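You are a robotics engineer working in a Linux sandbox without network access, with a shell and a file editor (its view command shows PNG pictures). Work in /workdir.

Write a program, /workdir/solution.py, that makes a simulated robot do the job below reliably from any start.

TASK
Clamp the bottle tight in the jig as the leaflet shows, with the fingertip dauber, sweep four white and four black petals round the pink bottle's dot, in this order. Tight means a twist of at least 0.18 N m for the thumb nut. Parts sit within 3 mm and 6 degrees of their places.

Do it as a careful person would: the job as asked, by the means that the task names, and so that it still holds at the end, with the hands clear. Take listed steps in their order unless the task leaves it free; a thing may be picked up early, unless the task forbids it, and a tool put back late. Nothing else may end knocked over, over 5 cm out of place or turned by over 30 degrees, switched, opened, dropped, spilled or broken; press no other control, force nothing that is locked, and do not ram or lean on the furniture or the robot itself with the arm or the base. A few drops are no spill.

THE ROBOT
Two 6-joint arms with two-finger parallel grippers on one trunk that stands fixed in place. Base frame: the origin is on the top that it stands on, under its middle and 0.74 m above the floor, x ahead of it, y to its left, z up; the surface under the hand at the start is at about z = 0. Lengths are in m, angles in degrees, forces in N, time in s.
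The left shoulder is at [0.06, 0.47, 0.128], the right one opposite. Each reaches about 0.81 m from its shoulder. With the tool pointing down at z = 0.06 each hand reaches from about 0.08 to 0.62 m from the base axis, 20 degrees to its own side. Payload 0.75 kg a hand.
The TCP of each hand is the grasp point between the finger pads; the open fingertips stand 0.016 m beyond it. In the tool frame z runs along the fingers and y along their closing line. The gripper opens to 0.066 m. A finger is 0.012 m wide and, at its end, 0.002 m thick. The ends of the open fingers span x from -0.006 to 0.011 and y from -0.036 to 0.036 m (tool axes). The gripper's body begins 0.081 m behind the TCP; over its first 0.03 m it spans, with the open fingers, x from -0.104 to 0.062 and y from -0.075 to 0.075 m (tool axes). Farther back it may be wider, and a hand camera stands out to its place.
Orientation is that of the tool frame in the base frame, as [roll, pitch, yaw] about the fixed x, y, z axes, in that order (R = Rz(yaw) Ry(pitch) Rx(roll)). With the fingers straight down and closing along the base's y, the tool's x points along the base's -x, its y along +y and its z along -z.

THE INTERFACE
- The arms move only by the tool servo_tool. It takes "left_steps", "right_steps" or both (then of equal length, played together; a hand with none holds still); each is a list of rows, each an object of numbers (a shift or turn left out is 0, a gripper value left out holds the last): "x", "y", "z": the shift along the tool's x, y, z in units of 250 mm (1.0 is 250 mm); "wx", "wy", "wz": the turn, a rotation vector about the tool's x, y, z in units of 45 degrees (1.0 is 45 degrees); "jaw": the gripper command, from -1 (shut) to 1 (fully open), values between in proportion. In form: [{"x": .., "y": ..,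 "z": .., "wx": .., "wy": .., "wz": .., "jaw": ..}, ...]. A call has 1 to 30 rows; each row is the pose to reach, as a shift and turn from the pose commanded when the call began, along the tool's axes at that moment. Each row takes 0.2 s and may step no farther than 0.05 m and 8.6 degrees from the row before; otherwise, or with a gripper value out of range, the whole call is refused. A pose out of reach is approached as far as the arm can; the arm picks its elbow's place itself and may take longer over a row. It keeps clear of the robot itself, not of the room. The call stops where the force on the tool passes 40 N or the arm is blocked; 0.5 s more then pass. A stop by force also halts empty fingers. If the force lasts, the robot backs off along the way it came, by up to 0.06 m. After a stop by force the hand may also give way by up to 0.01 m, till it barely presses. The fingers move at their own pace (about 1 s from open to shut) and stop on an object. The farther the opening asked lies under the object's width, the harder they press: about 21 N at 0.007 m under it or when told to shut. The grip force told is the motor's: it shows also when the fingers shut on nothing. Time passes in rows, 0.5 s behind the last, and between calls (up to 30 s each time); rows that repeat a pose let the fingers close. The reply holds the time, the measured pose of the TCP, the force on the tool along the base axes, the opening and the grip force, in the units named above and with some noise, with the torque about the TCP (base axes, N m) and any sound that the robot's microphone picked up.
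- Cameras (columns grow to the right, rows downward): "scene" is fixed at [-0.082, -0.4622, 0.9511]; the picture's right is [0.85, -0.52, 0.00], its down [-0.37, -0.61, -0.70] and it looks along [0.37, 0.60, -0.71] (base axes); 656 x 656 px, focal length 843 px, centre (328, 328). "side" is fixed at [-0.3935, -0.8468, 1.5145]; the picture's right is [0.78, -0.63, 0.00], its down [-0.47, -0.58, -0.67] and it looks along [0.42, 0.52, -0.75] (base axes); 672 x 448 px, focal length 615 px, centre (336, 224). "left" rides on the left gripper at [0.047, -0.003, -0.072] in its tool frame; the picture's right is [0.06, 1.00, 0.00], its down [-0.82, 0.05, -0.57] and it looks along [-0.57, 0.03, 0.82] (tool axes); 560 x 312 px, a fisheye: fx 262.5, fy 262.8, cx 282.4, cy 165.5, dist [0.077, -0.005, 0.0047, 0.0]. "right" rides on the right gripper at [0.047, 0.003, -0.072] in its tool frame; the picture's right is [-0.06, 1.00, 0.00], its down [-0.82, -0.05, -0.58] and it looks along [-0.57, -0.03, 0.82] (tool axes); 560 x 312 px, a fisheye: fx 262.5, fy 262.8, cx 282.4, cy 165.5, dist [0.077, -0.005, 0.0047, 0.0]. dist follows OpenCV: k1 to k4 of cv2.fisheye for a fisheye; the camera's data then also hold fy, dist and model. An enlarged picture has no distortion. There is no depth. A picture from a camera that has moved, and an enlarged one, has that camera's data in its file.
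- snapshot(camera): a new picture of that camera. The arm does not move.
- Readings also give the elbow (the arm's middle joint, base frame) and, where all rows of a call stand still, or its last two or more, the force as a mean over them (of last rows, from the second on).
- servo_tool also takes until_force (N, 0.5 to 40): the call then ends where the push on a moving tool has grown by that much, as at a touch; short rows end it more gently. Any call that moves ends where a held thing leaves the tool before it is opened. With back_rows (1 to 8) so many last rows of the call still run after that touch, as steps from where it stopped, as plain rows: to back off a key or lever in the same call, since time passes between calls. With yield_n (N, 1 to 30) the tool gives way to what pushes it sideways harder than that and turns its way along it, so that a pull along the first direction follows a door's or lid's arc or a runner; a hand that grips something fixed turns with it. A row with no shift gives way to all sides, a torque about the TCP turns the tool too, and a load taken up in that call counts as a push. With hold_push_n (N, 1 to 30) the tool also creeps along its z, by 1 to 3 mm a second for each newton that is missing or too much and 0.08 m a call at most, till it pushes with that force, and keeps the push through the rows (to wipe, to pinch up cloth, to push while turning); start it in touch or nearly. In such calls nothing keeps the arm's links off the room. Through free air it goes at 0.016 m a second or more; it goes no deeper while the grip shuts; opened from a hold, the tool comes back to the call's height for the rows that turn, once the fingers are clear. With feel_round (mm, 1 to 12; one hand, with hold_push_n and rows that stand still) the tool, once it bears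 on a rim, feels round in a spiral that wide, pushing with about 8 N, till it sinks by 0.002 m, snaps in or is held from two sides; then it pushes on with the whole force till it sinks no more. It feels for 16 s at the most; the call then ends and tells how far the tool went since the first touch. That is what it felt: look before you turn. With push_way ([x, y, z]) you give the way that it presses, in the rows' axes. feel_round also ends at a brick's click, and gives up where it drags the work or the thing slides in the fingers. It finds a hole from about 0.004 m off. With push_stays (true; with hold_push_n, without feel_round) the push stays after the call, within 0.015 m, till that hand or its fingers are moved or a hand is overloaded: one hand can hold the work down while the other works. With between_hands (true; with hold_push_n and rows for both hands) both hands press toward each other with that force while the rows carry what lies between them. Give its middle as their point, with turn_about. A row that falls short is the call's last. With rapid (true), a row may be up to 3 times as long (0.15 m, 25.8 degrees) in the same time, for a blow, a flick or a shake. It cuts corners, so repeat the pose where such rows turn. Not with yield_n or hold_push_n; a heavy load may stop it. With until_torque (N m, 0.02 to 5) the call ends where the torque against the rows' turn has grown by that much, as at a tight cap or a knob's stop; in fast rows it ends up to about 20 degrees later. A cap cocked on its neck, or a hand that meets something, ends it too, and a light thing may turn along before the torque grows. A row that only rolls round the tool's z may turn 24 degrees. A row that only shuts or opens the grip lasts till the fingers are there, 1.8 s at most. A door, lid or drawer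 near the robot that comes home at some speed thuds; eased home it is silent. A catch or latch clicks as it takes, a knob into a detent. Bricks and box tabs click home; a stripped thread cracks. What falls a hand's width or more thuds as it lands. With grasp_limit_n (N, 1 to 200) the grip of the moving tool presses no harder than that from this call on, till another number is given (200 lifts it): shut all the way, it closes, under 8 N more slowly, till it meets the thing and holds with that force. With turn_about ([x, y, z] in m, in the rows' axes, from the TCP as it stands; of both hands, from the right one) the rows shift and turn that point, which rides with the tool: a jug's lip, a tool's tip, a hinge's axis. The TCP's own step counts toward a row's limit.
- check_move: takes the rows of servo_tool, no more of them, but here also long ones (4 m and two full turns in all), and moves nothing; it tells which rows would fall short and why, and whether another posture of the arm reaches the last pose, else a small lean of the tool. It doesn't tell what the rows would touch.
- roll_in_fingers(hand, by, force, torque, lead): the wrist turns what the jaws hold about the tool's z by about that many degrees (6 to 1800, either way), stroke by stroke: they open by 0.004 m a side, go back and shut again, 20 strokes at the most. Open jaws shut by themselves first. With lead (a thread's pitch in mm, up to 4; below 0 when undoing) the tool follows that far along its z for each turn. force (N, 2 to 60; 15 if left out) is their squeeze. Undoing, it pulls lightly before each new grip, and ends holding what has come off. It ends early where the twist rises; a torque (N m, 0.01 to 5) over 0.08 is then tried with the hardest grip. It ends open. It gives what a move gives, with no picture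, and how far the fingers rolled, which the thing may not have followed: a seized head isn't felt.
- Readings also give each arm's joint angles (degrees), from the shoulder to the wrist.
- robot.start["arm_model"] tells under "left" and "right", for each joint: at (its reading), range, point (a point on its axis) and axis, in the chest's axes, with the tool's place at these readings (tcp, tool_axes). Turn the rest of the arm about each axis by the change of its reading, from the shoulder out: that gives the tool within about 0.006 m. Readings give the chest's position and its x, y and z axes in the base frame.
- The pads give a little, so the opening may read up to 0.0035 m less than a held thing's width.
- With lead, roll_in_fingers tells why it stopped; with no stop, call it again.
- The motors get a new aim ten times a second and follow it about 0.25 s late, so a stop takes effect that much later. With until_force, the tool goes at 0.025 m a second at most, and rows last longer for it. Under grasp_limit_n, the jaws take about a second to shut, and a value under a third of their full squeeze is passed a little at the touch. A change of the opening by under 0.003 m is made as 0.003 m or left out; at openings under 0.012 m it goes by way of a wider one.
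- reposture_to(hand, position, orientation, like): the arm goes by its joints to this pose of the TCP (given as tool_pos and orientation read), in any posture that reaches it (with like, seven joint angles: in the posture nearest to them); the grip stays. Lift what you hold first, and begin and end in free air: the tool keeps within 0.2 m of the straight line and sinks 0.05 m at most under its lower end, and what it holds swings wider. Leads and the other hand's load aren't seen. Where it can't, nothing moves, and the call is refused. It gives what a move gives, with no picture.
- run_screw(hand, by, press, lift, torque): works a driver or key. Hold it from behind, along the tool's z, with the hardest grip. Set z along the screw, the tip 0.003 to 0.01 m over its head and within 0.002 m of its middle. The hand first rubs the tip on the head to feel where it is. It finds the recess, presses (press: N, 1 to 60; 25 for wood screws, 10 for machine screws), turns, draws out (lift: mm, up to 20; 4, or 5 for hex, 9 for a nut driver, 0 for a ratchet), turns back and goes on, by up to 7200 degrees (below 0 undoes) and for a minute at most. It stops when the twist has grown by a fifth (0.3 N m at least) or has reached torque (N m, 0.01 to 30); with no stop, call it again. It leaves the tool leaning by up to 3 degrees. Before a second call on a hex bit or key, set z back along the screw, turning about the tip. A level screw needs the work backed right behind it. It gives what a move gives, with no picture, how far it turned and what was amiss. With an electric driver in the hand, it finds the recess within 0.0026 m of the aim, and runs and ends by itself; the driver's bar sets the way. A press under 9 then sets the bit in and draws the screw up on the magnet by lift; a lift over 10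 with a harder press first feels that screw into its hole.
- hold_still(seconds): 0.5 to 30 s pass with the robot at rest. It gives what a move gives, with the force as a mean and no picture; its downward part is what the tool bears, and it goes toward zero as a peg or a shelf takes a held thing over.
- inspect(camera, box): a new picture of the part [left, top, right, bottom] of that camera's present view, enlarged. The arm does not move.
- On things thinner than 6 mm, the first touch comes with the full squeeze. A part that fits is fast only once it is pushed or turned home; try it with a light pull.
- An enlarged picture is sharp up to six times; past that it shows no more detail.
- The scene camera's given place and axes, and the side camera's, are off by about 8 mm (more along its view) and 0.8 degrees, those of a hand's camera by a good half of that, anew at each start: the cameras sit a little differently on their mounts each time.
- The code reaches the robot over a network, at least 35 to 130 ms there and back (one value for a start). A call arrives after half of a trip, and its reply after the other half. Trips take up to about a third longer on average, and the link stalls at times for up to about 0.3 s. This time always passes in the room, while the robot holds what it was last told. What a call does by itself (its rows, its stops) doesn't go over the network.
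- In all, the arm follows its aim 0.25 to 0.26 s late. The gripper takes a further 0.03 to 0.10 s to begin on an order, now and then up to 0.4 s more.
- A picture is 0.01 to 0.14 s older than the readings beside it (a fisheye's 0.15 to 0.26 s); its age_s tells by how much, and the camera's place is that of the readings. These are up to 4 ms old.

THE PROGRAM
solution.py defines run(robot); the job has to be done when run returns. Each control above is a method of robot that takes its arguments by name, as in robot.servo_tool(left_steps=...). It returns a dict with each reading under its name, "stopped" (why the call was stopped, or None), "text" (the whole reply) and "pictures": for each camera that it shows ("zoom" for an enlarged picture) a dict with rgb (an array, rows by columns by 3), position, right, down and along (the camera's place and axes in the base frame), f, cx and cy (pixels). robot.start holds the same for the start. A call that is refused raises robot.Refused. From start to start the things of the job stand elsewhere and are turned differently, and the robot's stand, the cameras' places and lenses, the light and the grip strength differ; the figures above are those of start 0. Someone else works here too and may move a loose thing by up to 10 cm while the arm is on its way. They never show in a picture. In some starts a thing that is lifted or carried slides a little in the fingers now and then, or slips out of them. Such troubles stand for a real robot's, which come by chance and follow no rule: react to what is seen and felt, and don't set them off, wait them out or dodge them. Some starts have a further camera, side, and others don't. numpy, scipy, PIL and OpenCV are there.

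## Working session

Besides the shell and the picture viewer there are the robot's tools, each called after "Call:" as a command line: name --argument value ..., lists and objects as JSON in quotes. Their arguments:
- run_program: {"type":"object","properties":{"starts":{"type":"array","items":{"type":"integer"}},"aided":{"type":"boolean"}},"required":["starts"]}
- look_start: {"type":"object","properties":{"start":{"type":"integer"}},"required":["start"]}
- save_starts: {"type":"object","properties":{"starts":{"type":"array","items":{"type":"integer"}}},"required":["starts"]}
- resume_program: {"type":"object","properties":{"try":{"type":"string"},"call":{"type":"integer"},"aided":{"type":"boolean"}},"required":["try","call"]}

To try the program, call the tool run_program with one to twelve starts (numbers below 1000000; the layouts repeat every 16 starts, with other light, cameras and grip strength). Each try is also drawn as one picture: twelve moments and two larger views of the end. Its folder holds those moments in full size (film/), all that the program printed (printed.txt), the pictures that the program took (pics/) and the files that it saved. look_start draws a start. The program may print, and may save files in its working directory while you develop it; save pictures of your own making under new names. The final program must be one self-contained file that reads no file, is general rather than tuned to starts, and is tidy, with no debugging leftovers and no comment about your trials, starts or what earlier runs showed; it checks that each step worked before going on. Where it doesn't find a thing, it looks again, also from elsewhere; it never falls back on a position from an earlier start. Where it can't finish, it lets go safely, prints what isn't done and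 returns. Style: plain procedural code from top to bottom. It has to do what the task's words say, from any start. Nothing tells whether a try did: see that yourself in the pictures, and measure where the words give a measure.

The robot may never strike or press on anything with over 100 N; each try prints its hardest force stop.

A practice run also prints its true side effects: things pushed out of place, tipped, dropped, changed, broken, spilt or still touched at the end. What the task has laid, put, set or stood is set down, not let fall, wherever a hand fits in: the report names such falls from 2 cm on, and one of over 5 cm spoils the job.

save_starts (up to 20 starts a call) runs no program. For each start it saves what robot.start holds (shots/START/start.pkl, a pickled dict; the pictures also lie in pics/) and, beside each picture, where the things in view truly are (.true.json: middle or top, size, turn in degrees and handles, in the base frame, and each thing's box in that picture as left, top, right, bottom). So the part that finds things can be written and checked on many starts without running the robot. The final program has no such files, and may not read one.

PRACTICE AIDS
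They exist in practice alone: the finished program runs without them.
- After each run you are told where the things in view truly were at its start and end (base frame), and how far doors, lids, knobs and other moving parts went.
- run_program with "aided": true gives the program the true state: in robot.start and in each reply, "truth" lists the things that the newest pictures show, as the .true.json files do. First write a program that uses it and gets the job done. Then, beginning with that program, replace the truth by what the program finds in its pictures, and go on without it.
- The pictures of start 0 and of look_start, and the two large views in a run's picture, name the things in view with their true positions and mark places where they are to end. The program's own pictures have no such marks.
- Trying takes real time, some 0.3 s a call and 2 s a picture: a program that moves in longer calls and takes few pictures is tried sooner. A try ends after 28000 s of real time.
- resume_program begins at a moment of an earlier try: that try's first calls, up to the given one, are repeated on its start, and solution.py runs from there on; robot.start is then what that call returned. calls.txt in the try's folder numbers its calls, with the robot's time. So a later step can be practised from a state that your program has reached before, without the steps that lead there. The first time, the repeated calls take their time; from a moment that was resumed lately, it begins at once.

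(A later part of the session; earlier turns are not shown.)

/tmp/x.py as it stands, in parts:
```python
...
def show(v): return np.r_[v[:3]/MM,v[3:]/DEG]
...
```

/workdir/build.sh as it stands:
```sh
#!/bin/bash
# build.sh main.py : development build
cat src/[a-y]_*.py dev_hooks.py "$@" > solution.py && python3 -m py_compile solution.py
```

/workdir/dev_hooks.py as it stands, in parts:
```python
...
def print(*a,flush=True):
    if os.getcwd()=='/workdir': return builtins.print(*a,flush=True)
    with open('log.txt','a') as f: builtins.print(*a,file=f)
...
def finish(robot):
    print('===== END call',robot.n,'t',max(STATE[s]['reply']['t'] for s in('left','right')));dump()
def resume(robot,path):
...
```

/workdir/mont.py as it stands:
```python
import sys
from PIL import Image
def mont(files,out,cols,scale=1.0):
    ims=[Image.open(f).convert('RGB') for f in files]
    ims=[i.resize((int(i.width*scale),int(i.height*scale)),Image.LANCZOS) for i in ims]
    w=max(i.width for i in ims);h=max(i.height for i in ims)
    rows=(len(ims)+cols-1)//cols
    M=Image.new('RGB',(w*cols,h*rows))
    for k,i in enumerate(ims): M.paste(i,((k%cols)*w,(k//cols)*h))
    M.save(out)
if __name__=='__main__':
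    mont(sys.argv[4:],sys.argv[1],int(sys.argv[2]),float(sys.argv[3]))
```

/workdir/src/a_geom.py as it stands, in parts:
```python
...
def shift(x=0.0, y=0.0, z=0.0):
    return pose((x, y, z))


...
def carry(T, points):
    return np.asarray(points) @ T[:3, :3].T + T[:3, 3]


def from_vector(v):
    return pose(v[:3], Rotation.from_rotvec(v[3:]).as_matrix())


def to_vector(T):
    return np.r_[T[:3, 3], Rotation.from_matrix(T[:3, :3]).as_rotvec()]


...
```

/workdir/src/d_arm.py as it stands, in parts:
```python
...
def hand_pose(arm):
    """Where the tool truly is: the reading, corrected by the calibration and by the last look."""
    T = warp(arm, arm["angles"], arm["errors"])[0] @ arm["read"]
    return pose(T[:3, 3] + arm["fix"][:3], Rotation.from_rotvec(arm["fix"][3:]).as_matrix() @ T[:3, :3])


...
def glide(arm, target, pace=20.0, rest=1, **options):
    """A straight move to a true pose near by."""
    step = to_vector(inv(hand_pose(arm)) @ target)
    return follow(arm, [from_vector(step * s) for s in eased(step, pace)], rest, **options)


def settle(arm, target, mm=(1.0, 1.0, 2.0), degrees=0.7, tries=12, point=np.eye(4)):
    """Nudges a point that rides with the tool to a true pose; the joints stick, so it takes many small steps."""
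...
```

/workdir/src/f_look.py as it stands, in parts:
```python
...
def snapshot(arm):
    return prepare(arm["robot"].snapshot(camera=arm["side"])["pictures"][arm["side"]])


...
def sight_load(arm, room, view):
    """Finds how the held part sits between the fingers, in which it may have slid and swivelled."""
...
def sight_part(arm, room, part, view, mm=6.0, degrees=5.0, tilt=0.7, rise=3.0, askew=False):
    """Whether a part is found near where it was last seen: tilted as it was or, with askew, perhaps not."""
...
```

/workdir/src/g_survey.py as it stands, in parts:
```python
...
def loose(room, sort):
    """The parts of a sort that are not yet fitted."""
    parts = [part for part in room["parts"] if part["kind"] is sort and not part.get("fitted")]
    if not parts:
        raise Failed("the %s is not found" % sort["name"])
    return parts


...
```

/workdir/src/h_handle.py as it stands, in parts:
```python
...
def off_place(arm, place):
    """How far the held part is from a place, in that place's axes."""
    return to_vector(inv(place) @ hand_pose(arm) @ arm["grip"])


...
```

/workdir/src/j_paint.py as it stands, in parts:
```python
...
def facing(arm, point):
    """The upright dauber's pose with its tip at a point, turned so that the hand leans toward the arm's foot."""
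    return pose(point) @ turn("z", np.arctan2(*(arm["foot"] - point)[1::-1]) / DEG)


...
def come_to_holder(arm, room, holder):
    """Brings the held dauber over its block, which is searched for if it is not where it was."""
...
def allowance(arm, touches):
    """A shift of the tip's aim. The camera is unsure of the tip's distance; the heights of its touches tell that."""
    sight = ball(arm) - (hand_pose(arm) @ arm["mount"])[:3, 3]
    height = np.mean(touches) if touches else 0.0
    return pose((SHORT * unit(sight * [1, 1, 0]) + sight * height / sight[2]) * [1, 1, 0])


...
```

```bash
cd /workdir && python3 - <<'EOF'
import glob,re
import numpy as np
np.set_printoptions(precision=1,suppress=True,linewidth=200)
for d in sorted(glob.glob('runs/06[0-9]_start*')+glob.glob('runs/07*_start*')):
    try: t=open(d+'/log.txt').read()
    except: continue
    blks=t.split('=====')[1:]
    hs=[np.mean([float(x) for x in re.findall(r'  r [\d.]+ a -?\d+ h (-?[\d.]+)',b)][:3]) for b in blks if '  r ' in b]
    B=[b for b in blks if 'put_dauber_back' in b[:40]]
    if not B: continue
    e=[[float(x) for x in m.split()] for b in B for m in re.findall(r'eased \[([^\]]*)\]',b)]
    fin=[[float(x) for x in m.split()] for b in B for m in re.findall(r'\ndauber match \S+ of \d+ \[([^\]]*)\]',b)]
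    print(d[5:],'h %.1f'%np.mean(hs) if hs else '',[np.round(x[:3],1).tolist() for x in e],'fin',np.array(fin[-1]) if fin else None)
EOF
```

```text
065_start44 h -0.2 [[-0.5, 0.8, 0.5]] fin [-0.6 -0.3 -2.2  0.5 -0.1  0. ]
065_start45 h -0.1 [[-3.2, 0.7, 1.2]] fin [-1.3  0.9  0.8 -0.3 -0.6 -0. ]
065_start46 h -0.5 [[-2.0, -0.5, 0.1]] fin [-0.5  0.2 -2.1 -0.9  0.  -0. ]
065_start49 h -0.4 [[-2.0, -0.7, 1.0]] fin [ 0.5  0.2 -2.4 -0.3  0.5 -0. ]
065_start52 h -0.5 [[-3.5, 0.8, 0.4]] fin [-0.  -0.6 -3.   0.2  0.2 -0. ]
065_start53 h -0.8 [[-0.8, -0.2, 16.1], [-0.5, 0.2, 15.8], [-2.2, 0.6, -0.6]] fin [-3.4  1.2 -4.3  2.  -2.8  0. ]
065_start55 h -0.1 [[-2.9, -0.3, 0.5]] fin [-1.3 -0.9 -0.7  0.  -0.5 -0. ]
065_start56 h -0.2 [[-3.1, -0.7, 0.5]] fin [-1.5  0.3  1.  -0.4 -0.6 -0. ]
065_start57 h -0.1 [[-2.0, -0.2, 0.7]] fin [-1.5 -0.1 -0.4 -0.5 -0.5  0. ]
065_start58 h -0.0 [[-0.3, 0.7, 16.5], [-1.3, 0.2, 15.8], [-1.0, 0.2, 0.2]] fin [-1.6  0.5 -1.1 -0.8 -0.6 -0. ]
065_start59 h -0.4 [[-1.4, -0.1, 16.0], [-2.3, -0.0, 16.8], [-2.5, 0.3, 0.5]] fin [-3.7  1.3 -3.8  0.5 -2.9  0. ]
071_start104 h -0.2 [[-0.1, -0.4, 17.6], [0.4, 0.3, 15.8], [-2.4, 0.2, 1.3]] fin [-2.3  0.4 -0.  -0.1 -0.7  0. ]
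071_start106 h -2.3 [[-1.1, 0.3, 15.2], [-0.3, 0.1, 0.2]] fin [ 0.3 -0.7 -3.5 -0.4  0.3  0. ]
071_start107 h -0.9 [[-2.8, 0.6, 0.3]] fin [ 0.3  0.7 -3.2 -0.2  0.3  0. ]
071_start116 h 0.1 [[-2.8, -0.4, -0.3]] fin [-0.8  0.4  0.2 -1.1 -0.2 -0. ]
071_start159 h -1.8 [[-2.4, 0.9, -0.1]] fin [-6.2  1.5 -2.9  2.9 -3.3  0. ]
071_start161 h -0.4 [[-2.2, -1.3, 0.0]] fin [ 0.5  0.4 -1.3 -1.6  0.4  0. ]
071_start164 h -0.2 [[-2.3, 0.7, 0.3]] fin [-1.9  0.4  0.8  0.2 -0.7 -0. ]
071_start176 h -0.0 [[-2.2, -0.8, 0.2]] fin [ 0.1  1.6 -1.8 -1.5  0.2  0. ]
071_start45 h 0.0 [[-0.1, 0.4, 0.8]] fin [-0.6  0.6 -1.3 -0.1 -0.2 -0. ]
071_start54 h -0.1 [[-0.7, -0.1, 0.1]] fin [-0.5  0.2 -2.2 -0.3 -0.1  0. ]
071_start55 h -0.5 [[-1.6, 0.1, 0.2]] fin [-2.3 -0.1  0.8  0.1 -0.8 -0. ]
071_start60 h -0.6 [[-0.9, 0.3, 0.7]] fin [-0.7 -0.3 -2.7  0.  -0.  -0. ]
074_start106 h -2.7 [[0.3, 0.6, 15.3], [-2.4, -0.5, 15.2], [-0.5, -0.1, -0.2]] fin [-1.2 -0.8 -1.1  0.9 -0.5 -0. ]
074_start107 h -0.6 [[-2.6, -0.1, -0.3]] fin [-0.3  0.6 -2.4 -0.1  0.1 -0. ]
074_start116 h -0.3 [[-2.6, 1.2, 0.2]] fin [ 0.5 -0.3 -2.4  1.1  0.3  0. ]
074_start159 h -0.6 [[-0.5, -0.0, 16.5], [-2.2, -0.2, 0.2]] fin [-4.1  0.9 -3.9 -0.5 -4.   0. ]
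074_start200 h 0.0 [[-1.1, -0.2, 16.5], [-2.7, -0.3, 0.0]] fin [-2.6 -0.7 -2.  -4.3 -0.6  0. ]
074_start201 h -2.1 [[0.3, 1.4, 14.5], [-3.2, 0.1, 0.7], [-0.7, -0.4, 0.7]] fin [-4.4 -0.2 -3.5 -3.4  0.2  0. ]
074_start202 h -0.4 [[-2.1, 0.5, -0.2]] fin [ 0.8  0.1 -3.8  0.1  0.5  0. ]
074_start203 h -1.2 [[-0.8, 0.1, 16.1], [-0.6, 0.3, 16.0], [0.0, 0.3, 15.2], [-0.7, -0.4, 15.7], [-2.2, 0.6, -1.7]] fin [ 0.3  0.1 -2.5 -0.5  0.2 -0. ]
```

```bash
cd /workdir && cat /tmp/x10.py; cat dev_hooks.py; sed -n 1,22p tools/common.py; grep -n "=====" runs/074_start203/log.txt | tail -5; ls runs/074_start203 | head -30
```

```text
def run(robot):
    robot,left,right,room=resume(robot,'/workdir/runs/071_start116/state_17.pkl')
    arm=left
    try:
        nut=[p for p in room['parts'] if p['kind'] is NUT and not p.get('down')][0]
        fasten(arm,room,nut)
    except Failed as f: print('Stopped',f)
    finally: finish(robot)

import pickle
np.set_printoptions(precision=2,suppress=True,linewidth=200)
TRACE=[];RECORDS=[];KEPT=[0]
import builtins,os
def print(*a,flush=True):
    if os.getcwd()=='/workdir': return builtins.print(*a,flush=True)
    with open('log.txt','a') as f: builtins.print(*a,file=f)
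def debug(*a): print(*a)
def show(v): return np.r_[v[:3]/MM,v[3:]/DEG]
def gap(A,B): return show(to_vector(inv(A)@B))
def draw(view,camera,things,blockers=(),scale=2,col=(255,0,0)):
    im=cv2.resize(view['rgb'],None,fx=scale,fy=scale,interpolation=cv2.INTER_CUBIC)
    for t in things:
        e=visible_edges(view,camera,t,list(things)+list(blockers))
        if not len(e): continue
        px,n=traces(view,inv(camera)@t['pose'],e)
        o,s=nearest_steps(view,px,n,2,t["shape"].get("tint"))
        for p,oo,ss in zip((px+0.5)*scale-0.5,o,s):
            cv2.circle(im,(int(round(p[0]*16)),int(round(p[1]*16))),12,(0,255,0) if abs(oo)<1.2 and ss>0.055 else col,-1,cv2.LINE_AA,4)
    return im
def keep(name,view,camera,things,blockers=()):
    KEPT[0]+=1
    cv2.imwrite('k%03d_%s.jpg'%(KEPT[0],name),draw(view,camera,things,blockers,2 if view.get('model')=='fisheye' else 1)[...,::-1])
    print('   [k%03d]'%KEPT[0])
def record(name,arm,view,**more):
    RECORDS.append(dict(name=name,side=arm['side'],view={k:x for k,x in view.items() if k not in("image","tones","open","blockers")},tool=hand_pose(arm),mount=arm['mount'],angles=arm['angles'],read=arm['read'],opening=arm['opening'],errors=arm['errors'],**more))
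def dump():
    pickle.dump(RECORDS,open('records.pkl','wb'));np.savetxt('trace.txt',np.array(TRACE),'%.2f')
class Counter:
    def __init__(s,r): s.r=r; s.n=0; s.start=r.start; s.Refused=r.Refused
    def __getattr__(s,k):
        f=getattr(s.r,k)
        def g(**kw):
            s.n+=1; return f(**kw)
        return g
def save_state(name,robot,**state):
    def strip(o):
        return {k:(None if k in('robot','reply') else v) for k,v in o.items()} if isinstance(o,dict) and 'robot' in o else o
    pickle.dump({'n':robot.n,**{k:strip(v) for k,v in state.items()}},open('state_%s.pkl'%name,'wb'))
    print('STATE',name,'after call',robot.n,flush=True)
def load_state(path,robot):
    st=pickle.load(open(path,'rb'));kinds={k['name']:k for k in(SADDLE,STOP,REST,BOTTLE,BAR,NUT,HOLDER,HANDLE)}
    robot.n=st.get('n',273)
    for v in st.values():
        if isinstance(v,dict) and 'robot' in v: v['robot']=robot;note(v,robot.hold_still(seconds=0.5))
    for p in st['room']['parts']:
        p['kind']=kinds.get(p['kind']['name'],p['kind']);p['shape']=p['kind']['shape']
    return st
def refresh(room):
    room['jig']['shape']=jig_shape()
    for f in room['fixtures']+room['walls']: f['shape'].setdefault('tint',None)
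STATE={}
def mark(step,arguments,attempt):
    robot=STATE['robot'];k=STATE['k']=STATE.get('k',0)+1
    name=step.__name__+''.join(' '+(a['name'] if isinstance(a,dict) and 'name' in a else str(a) if isinstance(a,(str,int,float)) or (isinstance(a,tuple) and not isinstance(a[0],tuple)) else '') for a in arguments)
    print('=====',k,name,'attempt',attempt,'call',robot.n,'t',max(STATE[s]['reply']['t'] for s in('left','right')))
    def strip(o): return {k:(None if k in('robot','reply') else v) for k,v in o.items()}
    pickle.dump({'n':robot.n,'left':strip(STATE['left']),'right':strip(STATE['right']),'room':STATE['room']},open('state_%02d.pkl'%k,'wb'))
def finish(robot):
    print('===== END call',robot.n,'t',max(STATE[s]['reply']['t'] for s in('left','right')));dump()
def resume(robot,path):
    robot=Counter(robot);st=pickle.load(open(path,'rb'))
    kinds={(k['name'],len(k['skin'])):k for k in(SADDLE,STOP,REST,BOTTLE,BAR,NUT,HOLDER,HANDLE,DAUBER)}
    robot.n=st['n']
    for s in('left','right'): st[s]['robot']=robot
    reply=robot.hold_still(seconds=0.5)
    for s in('left','right'): note(st[s],reply)
    for p in st['room']['parts']:
        p['kind']=kinds.get((p['kind']['name'],len(p['kind']['skin'])),NUT);p['shape']=p['kind']['shape']
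    for t in [st['room']['jig']]: t.setdefault('doubt',np.zeros((6,6)))
    STATE.update(robot=robot,left=st['left'],right=st['right'],room=st['room'])
    return robot,st['left'],st['right'],st['room']

NAMES={'bottle saddle':SADDLE,'end stop':STOP,'neck rest':REST,'clamp bar':BAR,'thumb nut':NUT,'pink bottle':BOTTLE}
TRUE_JIG=shift(0.275,0.11)
def truth_room(robot,room):
    F=room['jig']['pose']@inv(TRUE_JIG)
    room['parts']=[]
    for t in robot.start['truth']:
        if t['name'] in NAMES:
            k=NAMES[t['name']]
            T=shift(t['centre'][0],t['centre'][1],t['foot_top_z'][0])@turn('z',t['yaw']+90) if k is not BOTTLE else shift(*t['centre'])@turn('z',-90)
            room['parts'].append({**placed(k['shape'],F@T),'kind':k})
    room['fixtures']=[room['jig'],placed(rack_shape(),F@shift(0.43,0.41))]
    room['walls']=[placed(shape([],[block((-600,900),(622,900),(-10,900)),block((-600,900),(575,900),(250,900)),solid([(x,y,z) for x,z in((530,0),(610,270),(900,0),(900,270)) for y in(-600,340)]),solid([(x,y,z) for x,z in((580,0),(630,270),(900,0),(900,270)) for y in(340,700)])]),F)]
def survey_views(arm,room):
    for bearing,radius,lean in((-2,0.27,25),(-22,0.27,25),(-42,0.27,25),(-62,0.27,25),(-82,0.27,25),(-50,0.42,10),(-28,0.42,10),(-5,0.40,10)):
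        T=pose(arm['foot']+arm['errors'][10:]*MM)@turn('z',bearing)@shift(radius,0,0.25)@turn('y',lean)@DOWN
        travel(arm,room,T); record('survey',arm,snapshot(arm))
def where(room,T): return gap(room['jig']['pose'],T)
def truth(robot,name,camera='side'):
    if 'truth' not in robot.start: return
    p=robot.snapshot(camera=camera if camera in robot.start['pictures'] else 'scene');print('   TRUTH',[(t['centre'],t['yaw'],t['tilt']) for t in p['truth'] if name in t['name'] and (name!='nut' or t['centre'][2]>.02)])
900:===== 28 paint_petal black 13.3 220 320 attempt 0 call 1235 t 1542.5
960:===== 29 put_dauber_back attempt 0 call 1291 t 1601.8
1004:===== 30 put_dauber_back attempt 1 call 1515 t 1781.4
1022:===== 31 go_home attempt 0 call 1596 t 1849.1
1024:===== END call 1597 t 1855.7
calls.txt
film
film.png
k001_part.jpg
k002_part.jpg
k003_load.jpg
k004_load.jpg
k005_load.jpg
k006_both.jpg
k007_load.jpg
k008_both.jpg
k009_load.jpg
k010_both.jpg
k011_part.jpg
k012_part.jpg
k013_part.jpg
k014_load.jpg
k015_load.jpg
k016_load.jpg
k017_load.jpg
k018_both.jpg
k019_load.jpg
k020_both.jpg
k021_load.jpg
k022_both.jpg
k023_part.jpg
k024_part.jpg
k025_part.jpg
k026_load.jpg
k027_load.jpg
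```

```bash
cd /workdir && cat > /tmp/x11.py <<'EOF'
def run(robot):
    import glob
    t=robot.start['t']
    best=min(((abs(float(l.split()[-1])-t),d,l.split()[1]) for d in glob.glob('/workdir/runs/074_start*') for l in open(d+'/log.txt') if l.startswith('=====') and 'put_dauber_back attempt 0' in l))
    print(best)
    robot,left,right,room=resume(robot,'%s/state_%02d.pkl'%(best[1],int(best[2])))
    arm=right
    def tr():
        p=robot.snapshot(camera='scene');print('   TRUTH',[(t['name'],t['centre'],t['yaw'],t['tilt'],t.get('foot_top_z')) for t in p['truth'] if 'dauber' in t['name']])
    try:
        dauber, holder = arm["load"], loose(room, HOLDER)[0]
        come_to_holder(arm, room, holder)
        print('touches',np.array(room['touches'])/MM,'allow',allowance(arm,room['touches'])[:3,3]/MM)
        for dx in (-1.5,1.5,0,-2.5):
            print('--- dx',dx)
            for height, mm in ((42, 6), (36, 2)):
                view = snapshot(arm)
                sight_load(arm, room, view);sight_load(arm, room, view)
                sight_part(arm, room, holder, view, mm, mm)
                place = facing(arm, carry(holder["pose"], DAUBER_SEAT))@shift(dx*MM)
                settle(arm, shift(z=height * MM) @ place, (0.8, 0.8, 2), 0.7, point=arm["grip"])
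            print('holder',holder['pose'][:3,3]/MM,'grip',show(to_vector(inv(arm['grip']@DAUBER_GRIP))));tr()
            for _ in range(30):
                off=off_place(arm,place)
                print('     ',show(off),arm['force'])
                if off[2]<10*MM or (arm['force'][2]>6.5): break
                aim=off-off*[0.5,0.5,0,0.6,0.6,0.6]-[0,0,1.5*MM if np.abs(off[:2]).max()<0.5*MM else 0.6*MM,0,0,0]
                glide(arm, place @ from_vector(aim) @ inv(arm["grip"]), rest=0)
            view = snapshot(arm);sight_load(arm, room, view);sight_load(arm, room, view);sight_part(arm, room, holder, view, 2, 2)
            print('seen',show(off_place(arm,facing(arm, carry(holder["pose"], DAUBER_SEAT)))));tr()
            glide(arm, shift(z=0.045 - off_place(arm, place)[2]) @ hand_pose(arm), 6)
    except Failed as f: print('Stopped',f)
    finally: finish(robot)
EOF
./build.sh tools/common.py /tmp/x11.py; grep -H "put_dauber_back attempt 0" runs/074_start*/log.txt
```

```text
runs/074_start106/log.txt:===== 29 put_dauber_back attempt 0 call 1317 t 1676.5
runs/074_start107/log.txt:===== 29 put_dauber_back attempt 0 call 1321 t 1637.2
runs/074_start116/log.txt:===== 32 put_dauber_back attempt 0 call 1550 t 1979.2
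runs/074_start159/log.txt:===== 29 put_dauber_back attempt 0 call 1266 t 1586.2
runs/074_start200/log.txt:===== 29 put_dauber_back attempt 0 call 1355 t 1704.2
runs/074_start201/log.txt:===== 30 put_dauber_back attempt 0 call 1323 t 1747.1
runs/074_start202/log.txt:===== 30 put_dauber_back attempt 0 call 1339 t 1701.5
runs/074_start203/log.txt:===== 29 put_dauber_back attempt 0 call 1291 t 1601.8
```

Call:
resume_program --try "074_start203" --call 1291 --aided true

```text
start 203: the program ran to its end; ended at 1760 s after 190 calls; force stops 0; side effects: none; picture: runs/075_start203/film.png
truly, at the start (base frame, m): bottle saddle middle [0.509, 0.554, 0.023], turned -126.0 degrees; end stop middle [0.43, 0.485, 0.043], turned -90.0 degrees; bottle saddle middle [0.276, 0.453, 0.023], turned 148.0 degrees; end stop middle [0.43, 0.385, 0.043], turned -90.0 degrees; neck rest middle [0.33, 0.314, 0.037], turned 25.0 degrees; clamp bar middle [0.08, 0.225, 0.007], turned -15.0 degrees; pink bottle middle [0.43, 0.1, 0.04], turned 0.0 degrees; thumb nut middle [0.418, 0.275, 0.009], turned 76.0 degrees; thumb nut middle [0.212, 0.525, 0.009], turned 169.0 degrees; fingertip dauber middle [0.432, -0.125, 0.05], turned -90.0 degrees; drying rack middle [0.28, -0.285, 0.014], turned -90.0 degrees; resin palette middle [0.447, -0.266, 0.008], turned 112.0 degrees; drying rack leaflet middle [0.624, -0.335, 0.133], turned -90.0 degrees
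truly, at the end (base frame, m): bottle saddle middle [0.275, 0.095, 0.029], turned 90.0 degrees; end stop middle [0.275, -0.046, 0.045], turned -90.0 degrees; bottle saddle middle [0.275, 0.005, 0.029], turned 90.0 degrees; end stop middle [0.275, 0.265, 0.045], turned -90.0 degrees; neck rest middle [0.275, 0.2, 0.055], turned 89.0 degrees; clamp bar middle [0.274, 0.2, 0.099], turned 90.0 degrees; pink bottle middle [0.275, 0.11, 0.073], turned 0.0 degrees; thumb nut middle [0.311, 0.2, 0.115], turned 124.0 degrees; thumb nut middle [0.239, 0.2, 0.115], turned 108.0 degrees; fingertip dauber middle [0.427, -0.128, 0.088], turned -93.0 degrees; resin palette middle [0.451, -0.263, 0.008], turned 112.0 degrees; drying rack middle [0.28, -0.285, 0.014], turned -90.0 degrees; drying rack leaflet middle [0.624, -0.335, 0.133], turned -90.0 degrees; jig leaflet middle [0.625, 0.119, 0.133], turned -92.0 degrees
```

```bash
cd /workdir && cut -c1-200 runs/075_start203/log.txt | grep -v "located"
```

```text
(0.10000000000013642, '/workdir/runs/074_start203', '29')
dauber's block match 0.93 of 68 [-1.31 -1.93 -0.11 -0.05 -0.08  0.18] dauber's block tinge 1.00
   [k001]
touches [ 0.89 -1.55 -1.57 -0.9  -1.09 -1.28 -1.76 -2.25] allow [ 1.96  1.67 -0.  ]
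--- dx -1.5
load match 0.98 of 140 [-0.6   0.05  0.23 -0.03  0.97  0.  ] dauber tinge 1.00
   [k002]
load match 0.97 of 140 [-0.07  0.   -0.01 -0.    0.17  0.  ] dauber tinge 1.00
   [k003]
dauber's block match 0.92 of 66 [ 0.13  0.1  -0.3  -0.   -0.07  0.15] dauber's block tinge 1.00
   [k004]
load match 0.97 of 140 [-0.08 -0.   -0.12 -0.03  0.08  0.02] dauber tinge 1.00
   [k005]
load match 0.97 of 140 [-0.03 -0.   -0.   -0.01  0.06  0.  ] dauber tinge 1.00
   [k006]
dauber's block match 0.96 of 93 [ 0.33  0.27 -0.43 -0.21  0.   -0.41] dauber's block tinge 1.00
   [k007]
holder [ 436.39 -142.24   -2.34] grip [ -2.02   0.31 -16.29   0.29  -8.34  -0.01]
   TRUTH [('fingertip dauber', [0.428, -0.127, 0.085], -94.0, 2, [0.038, 0.131])]
      [ 0.65  0.22 34.91 -0.06  0.12 -0.18] [-2.2 -1.9  0.5]
      [ 0.95  0.57 33.48  0.09 -0.09  0.1 ] [-2.3 -1.7  1.5]
      [ 0.95  0.57 33.38  0.09 -0.09  0.1 ] [-1.6 -2.   1.6]
      [ 1.23  0.45 31.87  0.09 -0.19  0.1 ] [-3.  -3.2  1.4]
      [ 0.56  0.5  31.78  0.25 -0.09 -0.02] [-2.  -2.1  2. ]
      [ 0.52 -0.84 30.46 -0.07 -0.18 -0.08] [-3.2 -3.1  2.6]
      [ 0.45 -0.91 30.06 -0.07 -0.18 -0.08] [-2.4 -2.5  2. ]
      [-0.88 -1.36 30.1  -0.15  0.12  0.08] [-1.5 -1.3  2.1]
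      [-3.04 -1.51 31.38 -0.2   0.62  0.04] [1.7 0.9 2.4]
      [-1.25  0.09 29.53  0.18  0.31  0.14] [-0.8 -1.   1.1]
      [-1.04 -0.6  29.32  0.02  0.21  0.16] [0.5 0.4 1.4]
      [-0.85 -0.09 29.12  0.02  0.21  0.16] [0.6 1.1 1.4]
      [ 2.13  1.1  27.02  0.08 -0.49 -0.3 ] [-2.9 -2.5  2.5]
      [ 1.01  0.19 26.54  0.08 -0.29  0.2 ] [-1.9 -1.   3.4]
      [ 1.16 -0.56 26.43 -0.08 -0.38  0.12] [-1.6 -0.3  2.8]
      [-0.46  1.09 26.18  0.02  0.01 -0.44] [ 0.6 -1.   3.3]
      [-1.19  0.38 25.53  0.11  0.31  0.09] [0.3 1.  2.8]
      [-0.48 -0.18 24.91 -0.06  0.21  0.01] [-2.2 -1.3  0.7]
      [-0.37 -0.04 23.6  -0.06  0.11  0.01] [0.1 0.  3.3]
      [-0.58 -0.15 23.09 -0.06  0.11  0.02] [0.1 0.7 4.4]
      [ 0.31 -0.02 21.88 -0.06  0.02  0.01] [0.2 0.9 2.8]
      [-0.06 -0.3  21.19 -0.06  0.12  0.01] [0.2 0.8 3.2]
      [-0.99 -0.29 19.69 -0.06  0.12  0.01] [0.2 0.8 3.7]
      [ 2.05 -0.16 16.59 -0.   -0.58  0.06] [-3.9 -3.2  0.6]
      [ 0.97 -0.22 17.01  0.01 -0.39  0.15] [-1.1 -0.4  2.8]
      [-0.42  1.32 17.08  0.03  0.11 -0.55] [ 0.6 -0.5  4.7]
      [-1.02  1.17 16.55  0.27  0.5   0.27] [-0.2  0.3  5.6]
      [-1.04  1.07 16.66  0.19  0.51  0.23] [-0.9 -1.5  2.9]
      [-0.22  1.09 16.59 -0.05  0.12 -0.19] [-2.5 -4.2  1.1]
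      [-0.29  1.09 16.59 -0.13  0.12 -0.33] [-2.6 -3.5  3. ]
load match 0.99 of 103 [ 0.06 -0.05 -0.68  0.02 -1.28  0.01] dauber tinge 1.00
   [k008]
load match 0.98 of 104 [-0.05  0.   -0.08  0.01 -0.06 -0.01] dauber tinge 1.00
   [k009]
dauber's block match 0.93 of 137 [-0.39  0.03  0.7   0.12  0.3   0.25] dauber's block tinge 1.00
   [k010]
seen [-2.68  1.3  16.57  0.04  1.26  0.01]
   TRUTH [('fingertip dauber', [0.429, -0.127, 0.066], -94.0, 2, [0.02, 0.113])]
--- dx 1.5
load match 0.81 of 132 [ 1.88  0.22 -0.61 -0.12  1.65  0.02] dauber tinge 1.00
   [k011]
load match 0.81 of 131 [ 0.03  0.01 -0.17 -0.02  0.04  0.01] dauber tinge 1.00
   [k012]
dauber's block match 0.91 of 129 [ 0.06 -0.02 -0.15 -0.05  0.01  0.02] dauber's block tinge 1.00
   [k013]
load match 0.99 of 134 [-2.2  -0.23  1.39  0.37 -4.5  -0.24] dauber tinge 1.00
   [k014]
load match 0.99 of 134 [-0.04 -0.    0.18  0.01 -0.08 -0.  ] dauber tinge 1.00
   [k015]
dauber's block match 0.96 of 108 [ 0.94 -0.1   2.76 -0.17 -0.14 -0.02] dauber's block tinge 1.00
   [k016]
holder [ 436.98 -142.31    0.96] grip [ -2.95   0.26 -16.29   0.01  -4.11   0.2 ]
   TRUTH [('fingertip dauber', [0.427, -0.128, 0.091], -93.0, 3, [0.044, 0.137])]
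      [-0.56 -0.32 37.82 -0.12  0.57  0.21] [-5.8 -5.2 -0.6]
      [-0.87 -0.15 37.4  -0.2   0.47  0.16] [-6.  -5.3 -1.1]
      [-0.17  1.63 36.34  0.13  0.06 -0.35] [-5.9 -6.3 -0.7]
      [-0.26  0.91 35.83  0.13  0.06 -0.35] [-3.7 -4.4  0.7]
      [ 0.1  -1.56 35.53 -0.22 -0.03  0.16] [-4.4 -4.1 -0.6]
      [ 0.12 -1.24 35.22 -0.23 -0.12  0.17] [-3.5 -3.   0.9]
      [-1.17  0.71 35.25 -0.04  0.16 -0.24] [ 0.4 -1.7  2. ]
      [-0.64  0.86 34.62  0.12 -0.04  0.05] [-3.8 -3.6  0.8]
      [-0.56  0.8  34.62  0.12 -0.04  0.05] [-3.4 -3.4  0.7]
      [-0.63  0.72 34.51  0.12 -0.04  0.05] [-2.7 -1.4  1.5]
      [-0.52  0.1  34.42  0.12 -0.04  0.05] [-0.9 -0.6  2.4]
      [-1.08 -1.13 33.76 -0.13  0.17  0.01] [0.9 1.  3.8]
      [-0.49 -1.92 33.44 -0.21  0.07  0.06] [1.1 1.7 2.5]
      [-0.51 -1.32 33.24 -0.05  0.07  0.16] [0.  0.5 2.6]
      [-0.37 -1.31 33.04 -0.05  0.07  0.16] [0.6 0.5 2.3]
      [-0.05  0.51 31.84  0.03  0.06  0.1 ] [0.5 1.7 3.6]
      [ 0.02  2.38 31.24  0.3   0.05 -0.56] [-0.8 -2.9  2.3]
      [ 0.01 -0.07 30.55 -0.04  0.17 -0.05] [0.4 1.2 3.1]
      [-0.68 -0.11 29.77 -0.04  0.27 -0.05] [-0.2 -0.2  2.1]
      [ 2.02 -0.18 26.77 -0.06 -0.43 -0.05] [-3.1 -3.3  0.4]
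      [ 1.93  0.29 26.47  0.02 -0.43 -0.1 ] [-2.3 -2.2  2.1]
      [-1.23 -1.13 26.88 -0.04  0.37  0.45] [0.9 1.9 3.4]
      [-1.29  0.44 26.37  0.14  0.36 -0.06] [-1.9 -1.4  1.7]
      [-1.01 -0.03 25.85 -0.03  0.27 -0.15] [-1.2 -1.5  1.1]
      [ 1.52  0.43 24.38  0.03 -0.33 -0.2 ] [-2.6 -2.6  0.4]
      [-0.07 -0.17 25.11  0.12 -0.04  0.24] [0.1 0.1 3.6]
      [-0.81 -0.41 24.22  0.12  0.06  0.24] [0.1 1.  3.6]
      [-0.44 -0.22 23.51 -0.13 -0.03 -0.1 ] [ 0.  -0.8  1.6]
      [-0.09 -0.32 22.29 -0.05 -0.13 -0.15] [ 0.5 -0.5  4.2]
      [ 0.18 -0.15 20.9  -0.05 -0.13 -0.15] [ 0.9 -0.1  4. ]
load match 0.92 of 124 [ 2.38  0.08  1.73 -0.11  0.74  0.04] dauber tinge 1.00
   [k017]
load match 0.93 of 122 [-1.21 -0.08 -0.21  0.16 -2.84 -0.08] dauber tinge 1.00
   [k018]
dauber's block match 0.90 of 141 [-1.17  0.1  -2.65  0.15  0.07  0.07] dauber's block tinge 1.00
   [k019]
seen [-1.03  0.53 20.99 -0.04  2.07 -0.19]
   TRUTH [('fingertip dauber', [0.427, -0.128, 0.073], -94.0, 2, [0.027, 0.119])]
--- dx 0
load match 0.85 of 123 [ 1.27 -0.02  2.88  0.04 -2.89 -0.02] dauber tinge 1.00
   [k020]
load match 0.89 of 122 [ 1.85  0.12  1.69 -0.36  1.77  0.14] dauber tinge 1.00
   [k021]
dauber's block match 0.96 of 139 [ 0.45 -0.08 -0.31  0.1  -0.07 -0.  ] dauber's block tinge 1.00
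   [k022]
load match 0.88 of 128 [ 1.29  0.09  2.05  0.83 -9.58 -0.1 ] dauber tinge 1.00
   [k023]
load match 0.88 of 128 [ 0.    0.    0.01  0.01 -0.02 -0.  ] dauber tinge 1.00
   [k024]
dauber's block match 0.94 of 115 [-0.13 -0.09 -0.04  0.08  0.01  0.13] dauber's block tinge 1.00
   [k025]
holder [ 436.15 -142.39   -2.05] grip [-12.13  -0.13 -23.37  -0.58   8.72   0.24]
   TRUTH [('fingertip dauber', [0.428, -0.128, 0.096], -93.0, 4, [0.05, 0.143])]
      [ 0.17  0.71 36.35  0.04  0.55 -0.18] [-7.8 -6.  -2.3]
      [ 0.7  -0.12 35.31 -0.08 -0.05 -0.15] [-7.3 -5.2 -0.9]
      [-0.45  0.1  35.21 -0.08 -0.05 -0.15] [-7.3 -6.  -1.7]
      [-0.59  0.19 35.1   0.02 -0.05  0.22] [-2.9 -4.7  0.6]
      [-1.22  0.23 35.21  0.02  0.05  0.32] [-1.   0.3  2. ]
      [-2.24  0.98 35.42  0.03  0.34 -0.28] [-0.8 -0.3  2.4]
      [-2.2   0.24 35.23  0.03  0.35  0.12] [0.4 1.  1.9]
      [-0.65  0.14 33.51  0.02  0.05  0.12] [2.  1.  1.4]
      [ 0.2   0.19 32.71  0.02 -0.05  0.12] [2.3 1.2 2.9]
      [-0.    0.11 31.7   0.02 -0.05  0.12] [1.3 0.4 3.5]
      [ 0.06  0.07 31.01 -0.08  0.05 -0.15] [-0.7 -1.2  1. ]
      [ 0.51 -0.75 29.6  -0.18 -0.14 -0.42] [-1.4 -1.3  1.9]
      [ 0.78 -0.34 28.59 -0.09 -0.25 -0.25] [-1.7 -2.4  0.9]
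      [-0.63 -0.12 28.31  0.02  0.05  0.01] [0.9 1.8 2.3]
      [-0.61 -0.28 27.1   0.02  0.05  0.11] [1.3 2.4 2.8]
      [-0.19 -0.26 26.8   0.02 -0.05  0.11] [1.1 1.7 2.6]
      [ 0.1  -0.21 25.71  0.02  0.05  0.11] [0.8 1.1 2.5]
      [-0.62  0.01 24.81  0.12  0.15  0.18] [-0.4  0.9  3.1]
      [ 0.32 -0.14 23.6   0.12  0.05  0.18] [0.7 0.1 3.2]
      [-0.52 -0.3  22.91  0.03  0.15  0.01] [-0.1  0.   2.7]
      [-0.25 -0.42 22.6  -0.07  0.05 -0.16] [-1.5 -1.1  2.2]
      [ 0.17 -0.42 21.4  -0.08 -0.05 -0.16] [0.8 1.5 3.2]
      [ 0.53 -0.31 19.8  -0.07 -0.05 -0.16] [0.6 0.1 2.3]
      [ 0.39 -0.08 19.29  0.11 -0.05  0.17] [-1.6 -1.4  4.3]
      [ 0.32 -0.27 19.3   0.02  0.05  0.31] [-2.8 -1.9  5.6]
      [-1.66 -0.34 17.61 -0.06  0.25  0.04] [-1.5 -1.   4.3]
      [-2.   -0.41 16.81 -0.06  0.35  0.04] [2.9 2.6 5. ]
      [-0.81 -0.29 15.21 -0.07  0.25  0.04] [2.9 2.7 3.4]
      [-0.51 -0.29 15.   -0.07  0.15  0.04] [0.5 0.8 2.3]
      [-0.51 -0.29 14.9  -0.07  0.15  0.04] [0.5 1.6 2.4]
load match 0.90 of 94 [-0.27 -0.06  0.52 -0.06  0.24  0.03] dauber tinge 1.00
   [k026]
load match 0.91 of 93 [-0.22 -0.06  0.48 -0.1   0.75  0.05] dauber tinge 1.00
   [k027]
dauber's block match 0.91 of 166 [-0.41 -0.08  0.31 -0.03  0.32  0.13] dauber's block tinge 1.00
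   [k028]
seen [-0.41 -0.17 13.57 -0.25 -0.83 -0.  ]
   TRUTH [('fingertip dauber', [0.429, -0.126, 0.074], -93.0, 2, [0.028, 0.121])]
--- dx -2.5
load match 0.94 of 122 [-0.65 -0.    0.19 -0.63 -2.34  0.23] dauber tinge 1.00
   [k029]
load match 0.96 of 120 [-0.04 -0.01  0.08 -0.01  0.01  0.01] dauber tinge 1.00
   [k030]
dauber's block match 0.94 of 175 [ 0.08 -0.14  0.56  0.07  0.15  0.03] dauber's block tinge 1.00
   [k031]
load match 0.90 of 119 [-1.01 -0.12 -0.56  0.37 -4.25 -0.08] dauber tinge 1.00
   [k032]
load match 0.93 of 117 [-0.03  0.01 -0.01  0.03 -0.02 -0.01] dauber tinge 1.00
   [k033]
dauber's block match 0.91 of 148 [ 0.37  0.02 -1.23 -0.07  0.19 -0.14] dauber's block tinge 1.00
   [k034]
holder [ 436.19 -142.6    -2.4 ] grip [-11.41   0.23 -23.83  -0.18  14.33  -0.01]
   TRUTH [('fingertip dauber', [0.429, -0.126, 0.094], -93.0, 1, [0.048, 0.14])]
      [ 0.04 -0.2  34.82 -0.05  0.07  0.  ] [-6.3 -5.6 -1.9]
      [ 0.47 -0.33 35.42 -0.05 -0.03  0.  ] [-3.4 -4.   0.3]
      [ 0.11 -0.26 35.52 -0.05  0.07  0.  ] [-3.9 -3.  -0.1]
      [-1.29 -0.04 34.93 -0.04  0.27  0.  ] [-2.4 -2.4  1.1]
      [-1.04  0.65 33.31  0.05  0.07  0.08] [-4.5 -4.   0.2]
      [-0.98  0.71 33.21  0.05 -0.03  0.08] [-2.1 -2.2  0.9]
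      [-1.47  0.9  33.21  0.15  0.07  0.05] [-0.2  0.5  2.5]
      [-0.68  0.71 31.82  0.14  0.07  0.05] [2.6 0.7 2.6]
      [-0.   -0.12 30.11 -0.05 -0.03 -0.3 ] [1.2 2.1 2.5]
      [ 0.35 -0.14 29.41 -0.15 -0.03 -0.28] [2.4 1.7 2.9]
      [ 0.4   0.3  28.71  0.04 -0.03 -0.03] [-3.5 -2.7  0.1]
      [ 0.16  0.34 28.1   0.04 -0.13 -0.03] [-1.4 -0.4  2.7]
      [-0.68  0.33 26.12  0.05  0.17 -0.03] [1.7 1.5 2.8]
      [-0.95  0.49 25.73  0.06  0.27 -0.03] [2.1 1.3 2.8]
      [-0.65 -0.05 25.52 -0.04  0.17 -0.11] [-0.7  0.7  2.2]
      [-0.51 -0.05 25.32 -0.04  0.17 -0.11] [0.4 0.  2.8]
      [ 0.12 -0.12 24.62 -0.05  0.07  0.09] [-0.4  1.   1.9]
      [ 0.42 -0.72 23.1  -0.15 -0.13  0.52] [-1.5 -0.7  2. ]
      [ 0.68  0.31 21.89  0.04 -0.23 -0.13] [-1.3 -2.2  1.1]
      [ 0.68  0.31 21.69  0.04 -0.23 -0.13] [-2.1 -3.1  2.2]
      [-0.59  0.56 20.6   0.05 -0.04 -0.13] [2.  0.8 2.3]
      [-0.66  0.48 20.4   0.05 -0.04 -0.13] [2.  1.7 3.3]
      [ 0.16 -1.33 18.2  -0.15 -0.03  0.31] [2.8 3.  2.1]
      [ 0.26 -0.32 18.2   0.05 -0.03 -0.13] [ 0.1 -0.8  1.9]
      [ 0.4  -0.31 18.    0.05 -0.03 -0.13] [1.  0.9 2.4]
      [-0.59 -0.2  16.21  0.06  0.17  0.06] [1.7 0.3 2.8]
      [-0.17 -0.5  14.91 -0.05  0.07  0.29] [-1.6 -0.6  0.5]
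      [ 0.05 -0.56 14.51 -0.05  0.07  0.29] [1.7 1.7 2.8]
      [ 1.11 -0.59 11.78 -0.06 -0.33  0.09] [-4.4 -2.6  0.8]
      [-0.24 -0.24 11.59 -0.04 -0.03 -0.31] [1.1 1.4 2.2]
load match 0.94 of 80 [ 0.   -0.01 -0.11  0.2   1.41 -0.05] dauber tinge 1.00
   [k035]
load match 0.94 of 80 [ 0.01  0.01 -0.04 -0.02  0.27  0.  ] dauber tinge 1.00
   [k036]
dauber's block match 0.87 of 186 [-0.52 -0.14  1.03 -0.05 -0.14  0.54] dauber's block tinge 1.00
   [k037]
seen [-1.51  0.14  9.79  0.14 -1.61 -0.34]
   TRUTH [('fingertip dauber', [0.43, -0.125, 0.07], -93.0, 1, [0.024, 0.116])]
===== END call 1481 t 1759.8
```

```bash
cd /workdir/runs/075_start203 && python3 ../../mont.py /tmp/m.png 3 0.55 k002_load.jpg k006_load.jpg k009_load.jpg k012_load.jpg k015_load.jpg k018_load.jpg k021_load.jpg k024_load.jpg k033_load.jpg; cd ../074_start203; grep -n "load match" log.txt | grep dauber | awk '{print}' | cut -c1-120 | head -100
```

```text
509:load match 0.96 of 136 [-1.59 -0.62  1.08 -0.49  0.34  0.25] dauber tinge 1.00
512:load match 0.97 of 134 [ 1.07  0.02  3.81  0.47  1.54 -0.26] dauber tinge 1.00
514:load match 0.97 of 134 [-0.02 -0.01  0.35  0.02 -0.17 -0.01] dauber tinge 1.00
525:load match 0.93 of 134 [ 0.15 -0.03  0.09 -0.07 -0.19  0.05] dauber tinge 1.00
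527:load match 0.93 of 134 [ 0.02 -0.    0.03  0.   -0.07  0.  ] dauber tinge 1.00
533:load match 0.92 of 134 [-0.06 -0.02 -0.11  0.07  0.25 -0.04] dauber tinge 1.00
535:load match 0.92 of 134 [-0.01 -0.   -0.02  0.    0.03 -0.  ] dauber tinge 1.00
540:load match 0.93 of 134 [ 0.04  0.    0.01 -0.   -0.08  0.  ] dauber tinge 1.00
542:load match 0.93 of 134 [ 0.01 -0.    0.   -0.   -0.03  0.  ] dauber tinge 1.00
567:load match 0.95 of 134 [ 0.64 -0.    0.85 -0.   -0.07  0.  ] dauber tinge 1.00
569:load match 0.95 of 134 [ 0.02 -0.    0.06  0.   -0.09 -0.  ] dauber tinge 1.00
574:load match 0.93 of 133 [-0.07  0.03  0.28  0.01  0.06 -0.01] dauber tinge 1.00
576:load match 0.93 of 133 [-0.   -0.    0.08  0.   -0.05 -0.  ] dauber tinge 1.00
588:load match 0.92 of 132 [ 0.23 -0.01  0.47 -0.04 -0.87  0.03] dauber tinge 1.00
590:load match 0.92 of 132 [ 0.04 -0.    0.08 -0.   -0.15  0.  ] dauber tinge 1.00
596:load match 0.92 of 133 [-0.25 -0.   -0.35  0.01  0.89 -0.01] dauber tinge 1.00
598:load match 0.92 of 133 [-0.02  0.   -0.05 -0.    0.1   0.  ] dauber tinge 1.00
621:load match 0.94 of 133 [ 0.03 -0.   -0.41  0.01  1.01 -0.  ] dauber tinge 1.00
623:load match 0.95 of 133 [-0.01 -0.   -0.03 -0.    0.05  0.  ] dauber tinge 1.00
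628:load match 0.94 of 135 [ 0.74  0.    1.08  0.04  0.14 -0.03] dauber tinge 1.00
630:load match 0.93 of 135 [ 0.02 -0.    0.18  0.   -0.15 -0.  ] dauber tinge 1.00
642:load match 0.93 of 134 [ 0.07  0.03  0.35 -0.08 -0.24  0.04] dauber tinge 1.00
644:load match 0.93 of 134 [ 0.    0.    0.06 -0.   -0.05  0.  ] dauber tinge 1.00
650:load match 0.93 of 135 [-0.19 -0.02 -0.15  0.04  0.72 -0.02] dauber tinge 1.00
652:load match 0.93 of 135 [-0.03 -0.   -0.06  0.    0.11 -0.  ] dauber tinge 1.00
673:load match 0.96 of 134 [ 0.07  0.   -0.14  0.03  0.16 -0.02] dauber tinge 1.00
675:load match 0.95 of 136 [-0.04  0.   -0.16  0.01  0.2  -0.  ] dauber tinge 1.00
680:load match 0.95 of 135 [ 0.08  0.01  0.06 -0.02 -0.34  0.01] dauber tinge 1.00
682:load match 0.94 of 135 [ 0.    0.    0.01 -0.   -0.02  0.  ] dauber tinge 1.00
694:load match 0.93 of 134 [ 0.12  0.    0.32 -0.01 -0.34  0.  ] dauber tinge 1.00
696:load match 0.93 of 134 [ 0.01 -0.    0.04  0.   -0.04 -0.  ] dauber tinge 1.00
702:load match 0.93 of 136 [-0.26 -0.01 -0.13  0.02  0.73 -0.01] dauber tinge 1.00
704:load match 0.92 of 136 [-0.03  0.   -0.04  0.    0.1  -0.  ] dauber tinge 1.00
729:load match 0.95 of 135 [ 0.11 -0.01 -0.22  0.02 -0.33 -0.01] dauber tinge 1.00
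731:load match 0.95 of 135 [ 0.01 -0.   -0.03 -0.   -0.02  0.  ] dauber tinge 1.00
736:load match 0.94 of 135 [-0.04  0.03  0.06 -0.03 -0.06  0.01] dauber tinge 1.00
738:load match 0.94 of 135 [-0.    0.    0.01 -0.   -0.01  0.  ] dauber tinge 1.00
750:load match 0.96 of 135 [ 2.16 -0.02  2.45 -0.05  0.64  0.04] dauber tinge 1.00
752:load match 0.95 of 132 [ 0.3  -0.01  1.71  0.02 -1.25 -0.02] dauber tinge 1.00
758:load match 0.97 of 136 [-0.47  0.01 -0.52 -0.02  1.41  0.01] dauber tinge 1.00
760:load match 0.98 of 136 [-0.11  0.   -0.31  0.    0.38 -0.  ] dauber tinge 1.00
783:load match 0.97 of 136 [ 0.11 -0.02  0.17  0.08 -0.72 -0.05] dauber tinge 1.00
785:load match 0.97 of 134 [ 0.07 -0.    0.19  0.   -0.23 -0.  ] dauber tinge 1.00
790:load match 0.96 of 136 [ 0.07 -0.   -0.47 -0.01  0.26  0.01] dauber tinge 1.00
792:load match 0.96 of 136 [-0.01  0.   -0.08 -0.    0.06  0.  ] dauber tinge 1.00
806:load match 0.96 of 134 [ 0.26  0.    1.11 -0.04 -0.66  0.02] dauber tinge 1.00
808:load match 0.96 of 134 [ 0.02 -0.    0.08 -0.01 -0.08  0.  ] dauber tinge 1.00
814:load match 0.96 of 136 [-0.47  0.02 -0.77 -0.    1.19 -0.  ] dauber tinge 1.00
816:load match 0.96 of 136 [-0.04  0.   -0.15 -0.    0.17  0.  ] dauber tinge 1.00
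839:load match 0.96 of 136 [ 0.45 -0.03  0.71 -0.11 -0.57  0.08] dauber tinge 1.00
841:load match 0.96 of 135 [ 0.02 -0.    0.09 -0.   -0.11  0.  ] dauber tinge 1.00
846:load match 0.98 of 136 [ 0.58 -0.01  0.55  0.11  0.8  -0.07] dauber tinge 1.00
848:load match 0.98 of 136 [ 0.01 -0.    0.05  0.   -0.03 -0.  ] dauber tinge 1.00
861:load match 0.96 of 135 [ 0.2   0.01  0.92 -0.02 -0.52  0.01] dauber tinge 1.00
863:load match 0.95 of 135 [ 0.01 -0.    0.1  -0.01 -0.07  0.  ] dauber tinge 1.00
869:load match 0.96 of 136 [-0.17  0.   -0.6  -0.01  0.73  0.01] dauber tinge 1.00
871:load match 0.96 of 136 [-0.08  0.   -0.35 -0.    0.29  0.  ] dauber tinge 1.00
894:load match 0.96 of 136 [ 0.17 -0.    0.61  0.02  0.85 -0.01] dauber tinge 1.00
896:load match 0.96 of 136 [ 0.01 -0.    0.1   0.   -0.03 -0.  ] dauber tinge 1.00
901:load match 0.99 of 138 [ 1.39  0.03  1.84 -0.01  0.59 -0.  ] dauber tinge 1.00
903:load match 0.98 of 138 [ 0.03  0.    0.13  0.   -0.11 -0.  ] dauber tinge 1.00
917:load match 0.96 of 137 [ 0.17  0.    0.7  -0.22 -0.45  0.15] dauber tinge 1.00
919:load match 0.96 of 137 [ 0.03 -0.    0.13  0.   -0.1  -0.  ] dauber tinge 1.00
925:load match 0.96 of 137 [ 0.18 -0.01  0.11  0.   -0.31  0.  ] dauber tinge 1.00
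927:load match 0.96 of 137 [ 0.02 -0.    0.01 -0.   -0.04  0.  ] dauber tinge 1.00
954:load match 0.96 of 138 [-0.13  0.01 -0.27 -0.    1.4  -0.  ] dauber tinge 1.00
956:load match 0.96 of 137 [-0.02 -0.   -0.1  -0.    0.09  0.  ] dauber tinge 1.00
963:load match 0.98 of 140 [-0.63  0.05  0.07 -0.04  1.02  0.01] dauber tinge 1.00
967:load match 0.99 of 140 [ 0.   -0.    0.02 -0.01  0.08  0.  ] dauber tinge 1.00
972:load match 0.88 of 126 [ 1.11  0.15 -0.97 -0.18 -3.34  0.08] dauber tinge 1.00
976:load match 0.99 of 130 [-1.44 -0.2   1.01  0.4  -4.23 -0.22] dauber tinge 1.00
981:load match 0.97 of 119 [ 0.44  0.05  0.11 -0.19 -6.68  0.09] dauber tinge 1.00
985:load match 0.98 of 125 [-0.33 -0.07  0.    0.23 -2.2  -0.07] dauber tinge 1.00
990:load match 0.97 of 117 [-0.35  0.07  0.51 -0.06 -4.27 -0.  ] dauber tinge 1.00
994:load match 0.97 of 121 [-0.6  -0.08  0.06  0.13 -1.88 -0.01] dauber tinge 1.00
1002:load match 0.96 of 112 [-0.26 -0.02  0.96  0.13 -4.92  0.01] dauber tinge 1.00
1008:load match 0.97 of 111 [-0.21 -0.   -0.14  0.05 -0.64 -0.01] dauber tinge 1.00
1012:load match 0.97 of 113 [ 0.16  0.03  0.27 -0.1   0.98 -0.  ] dauber tinge 1.00
```

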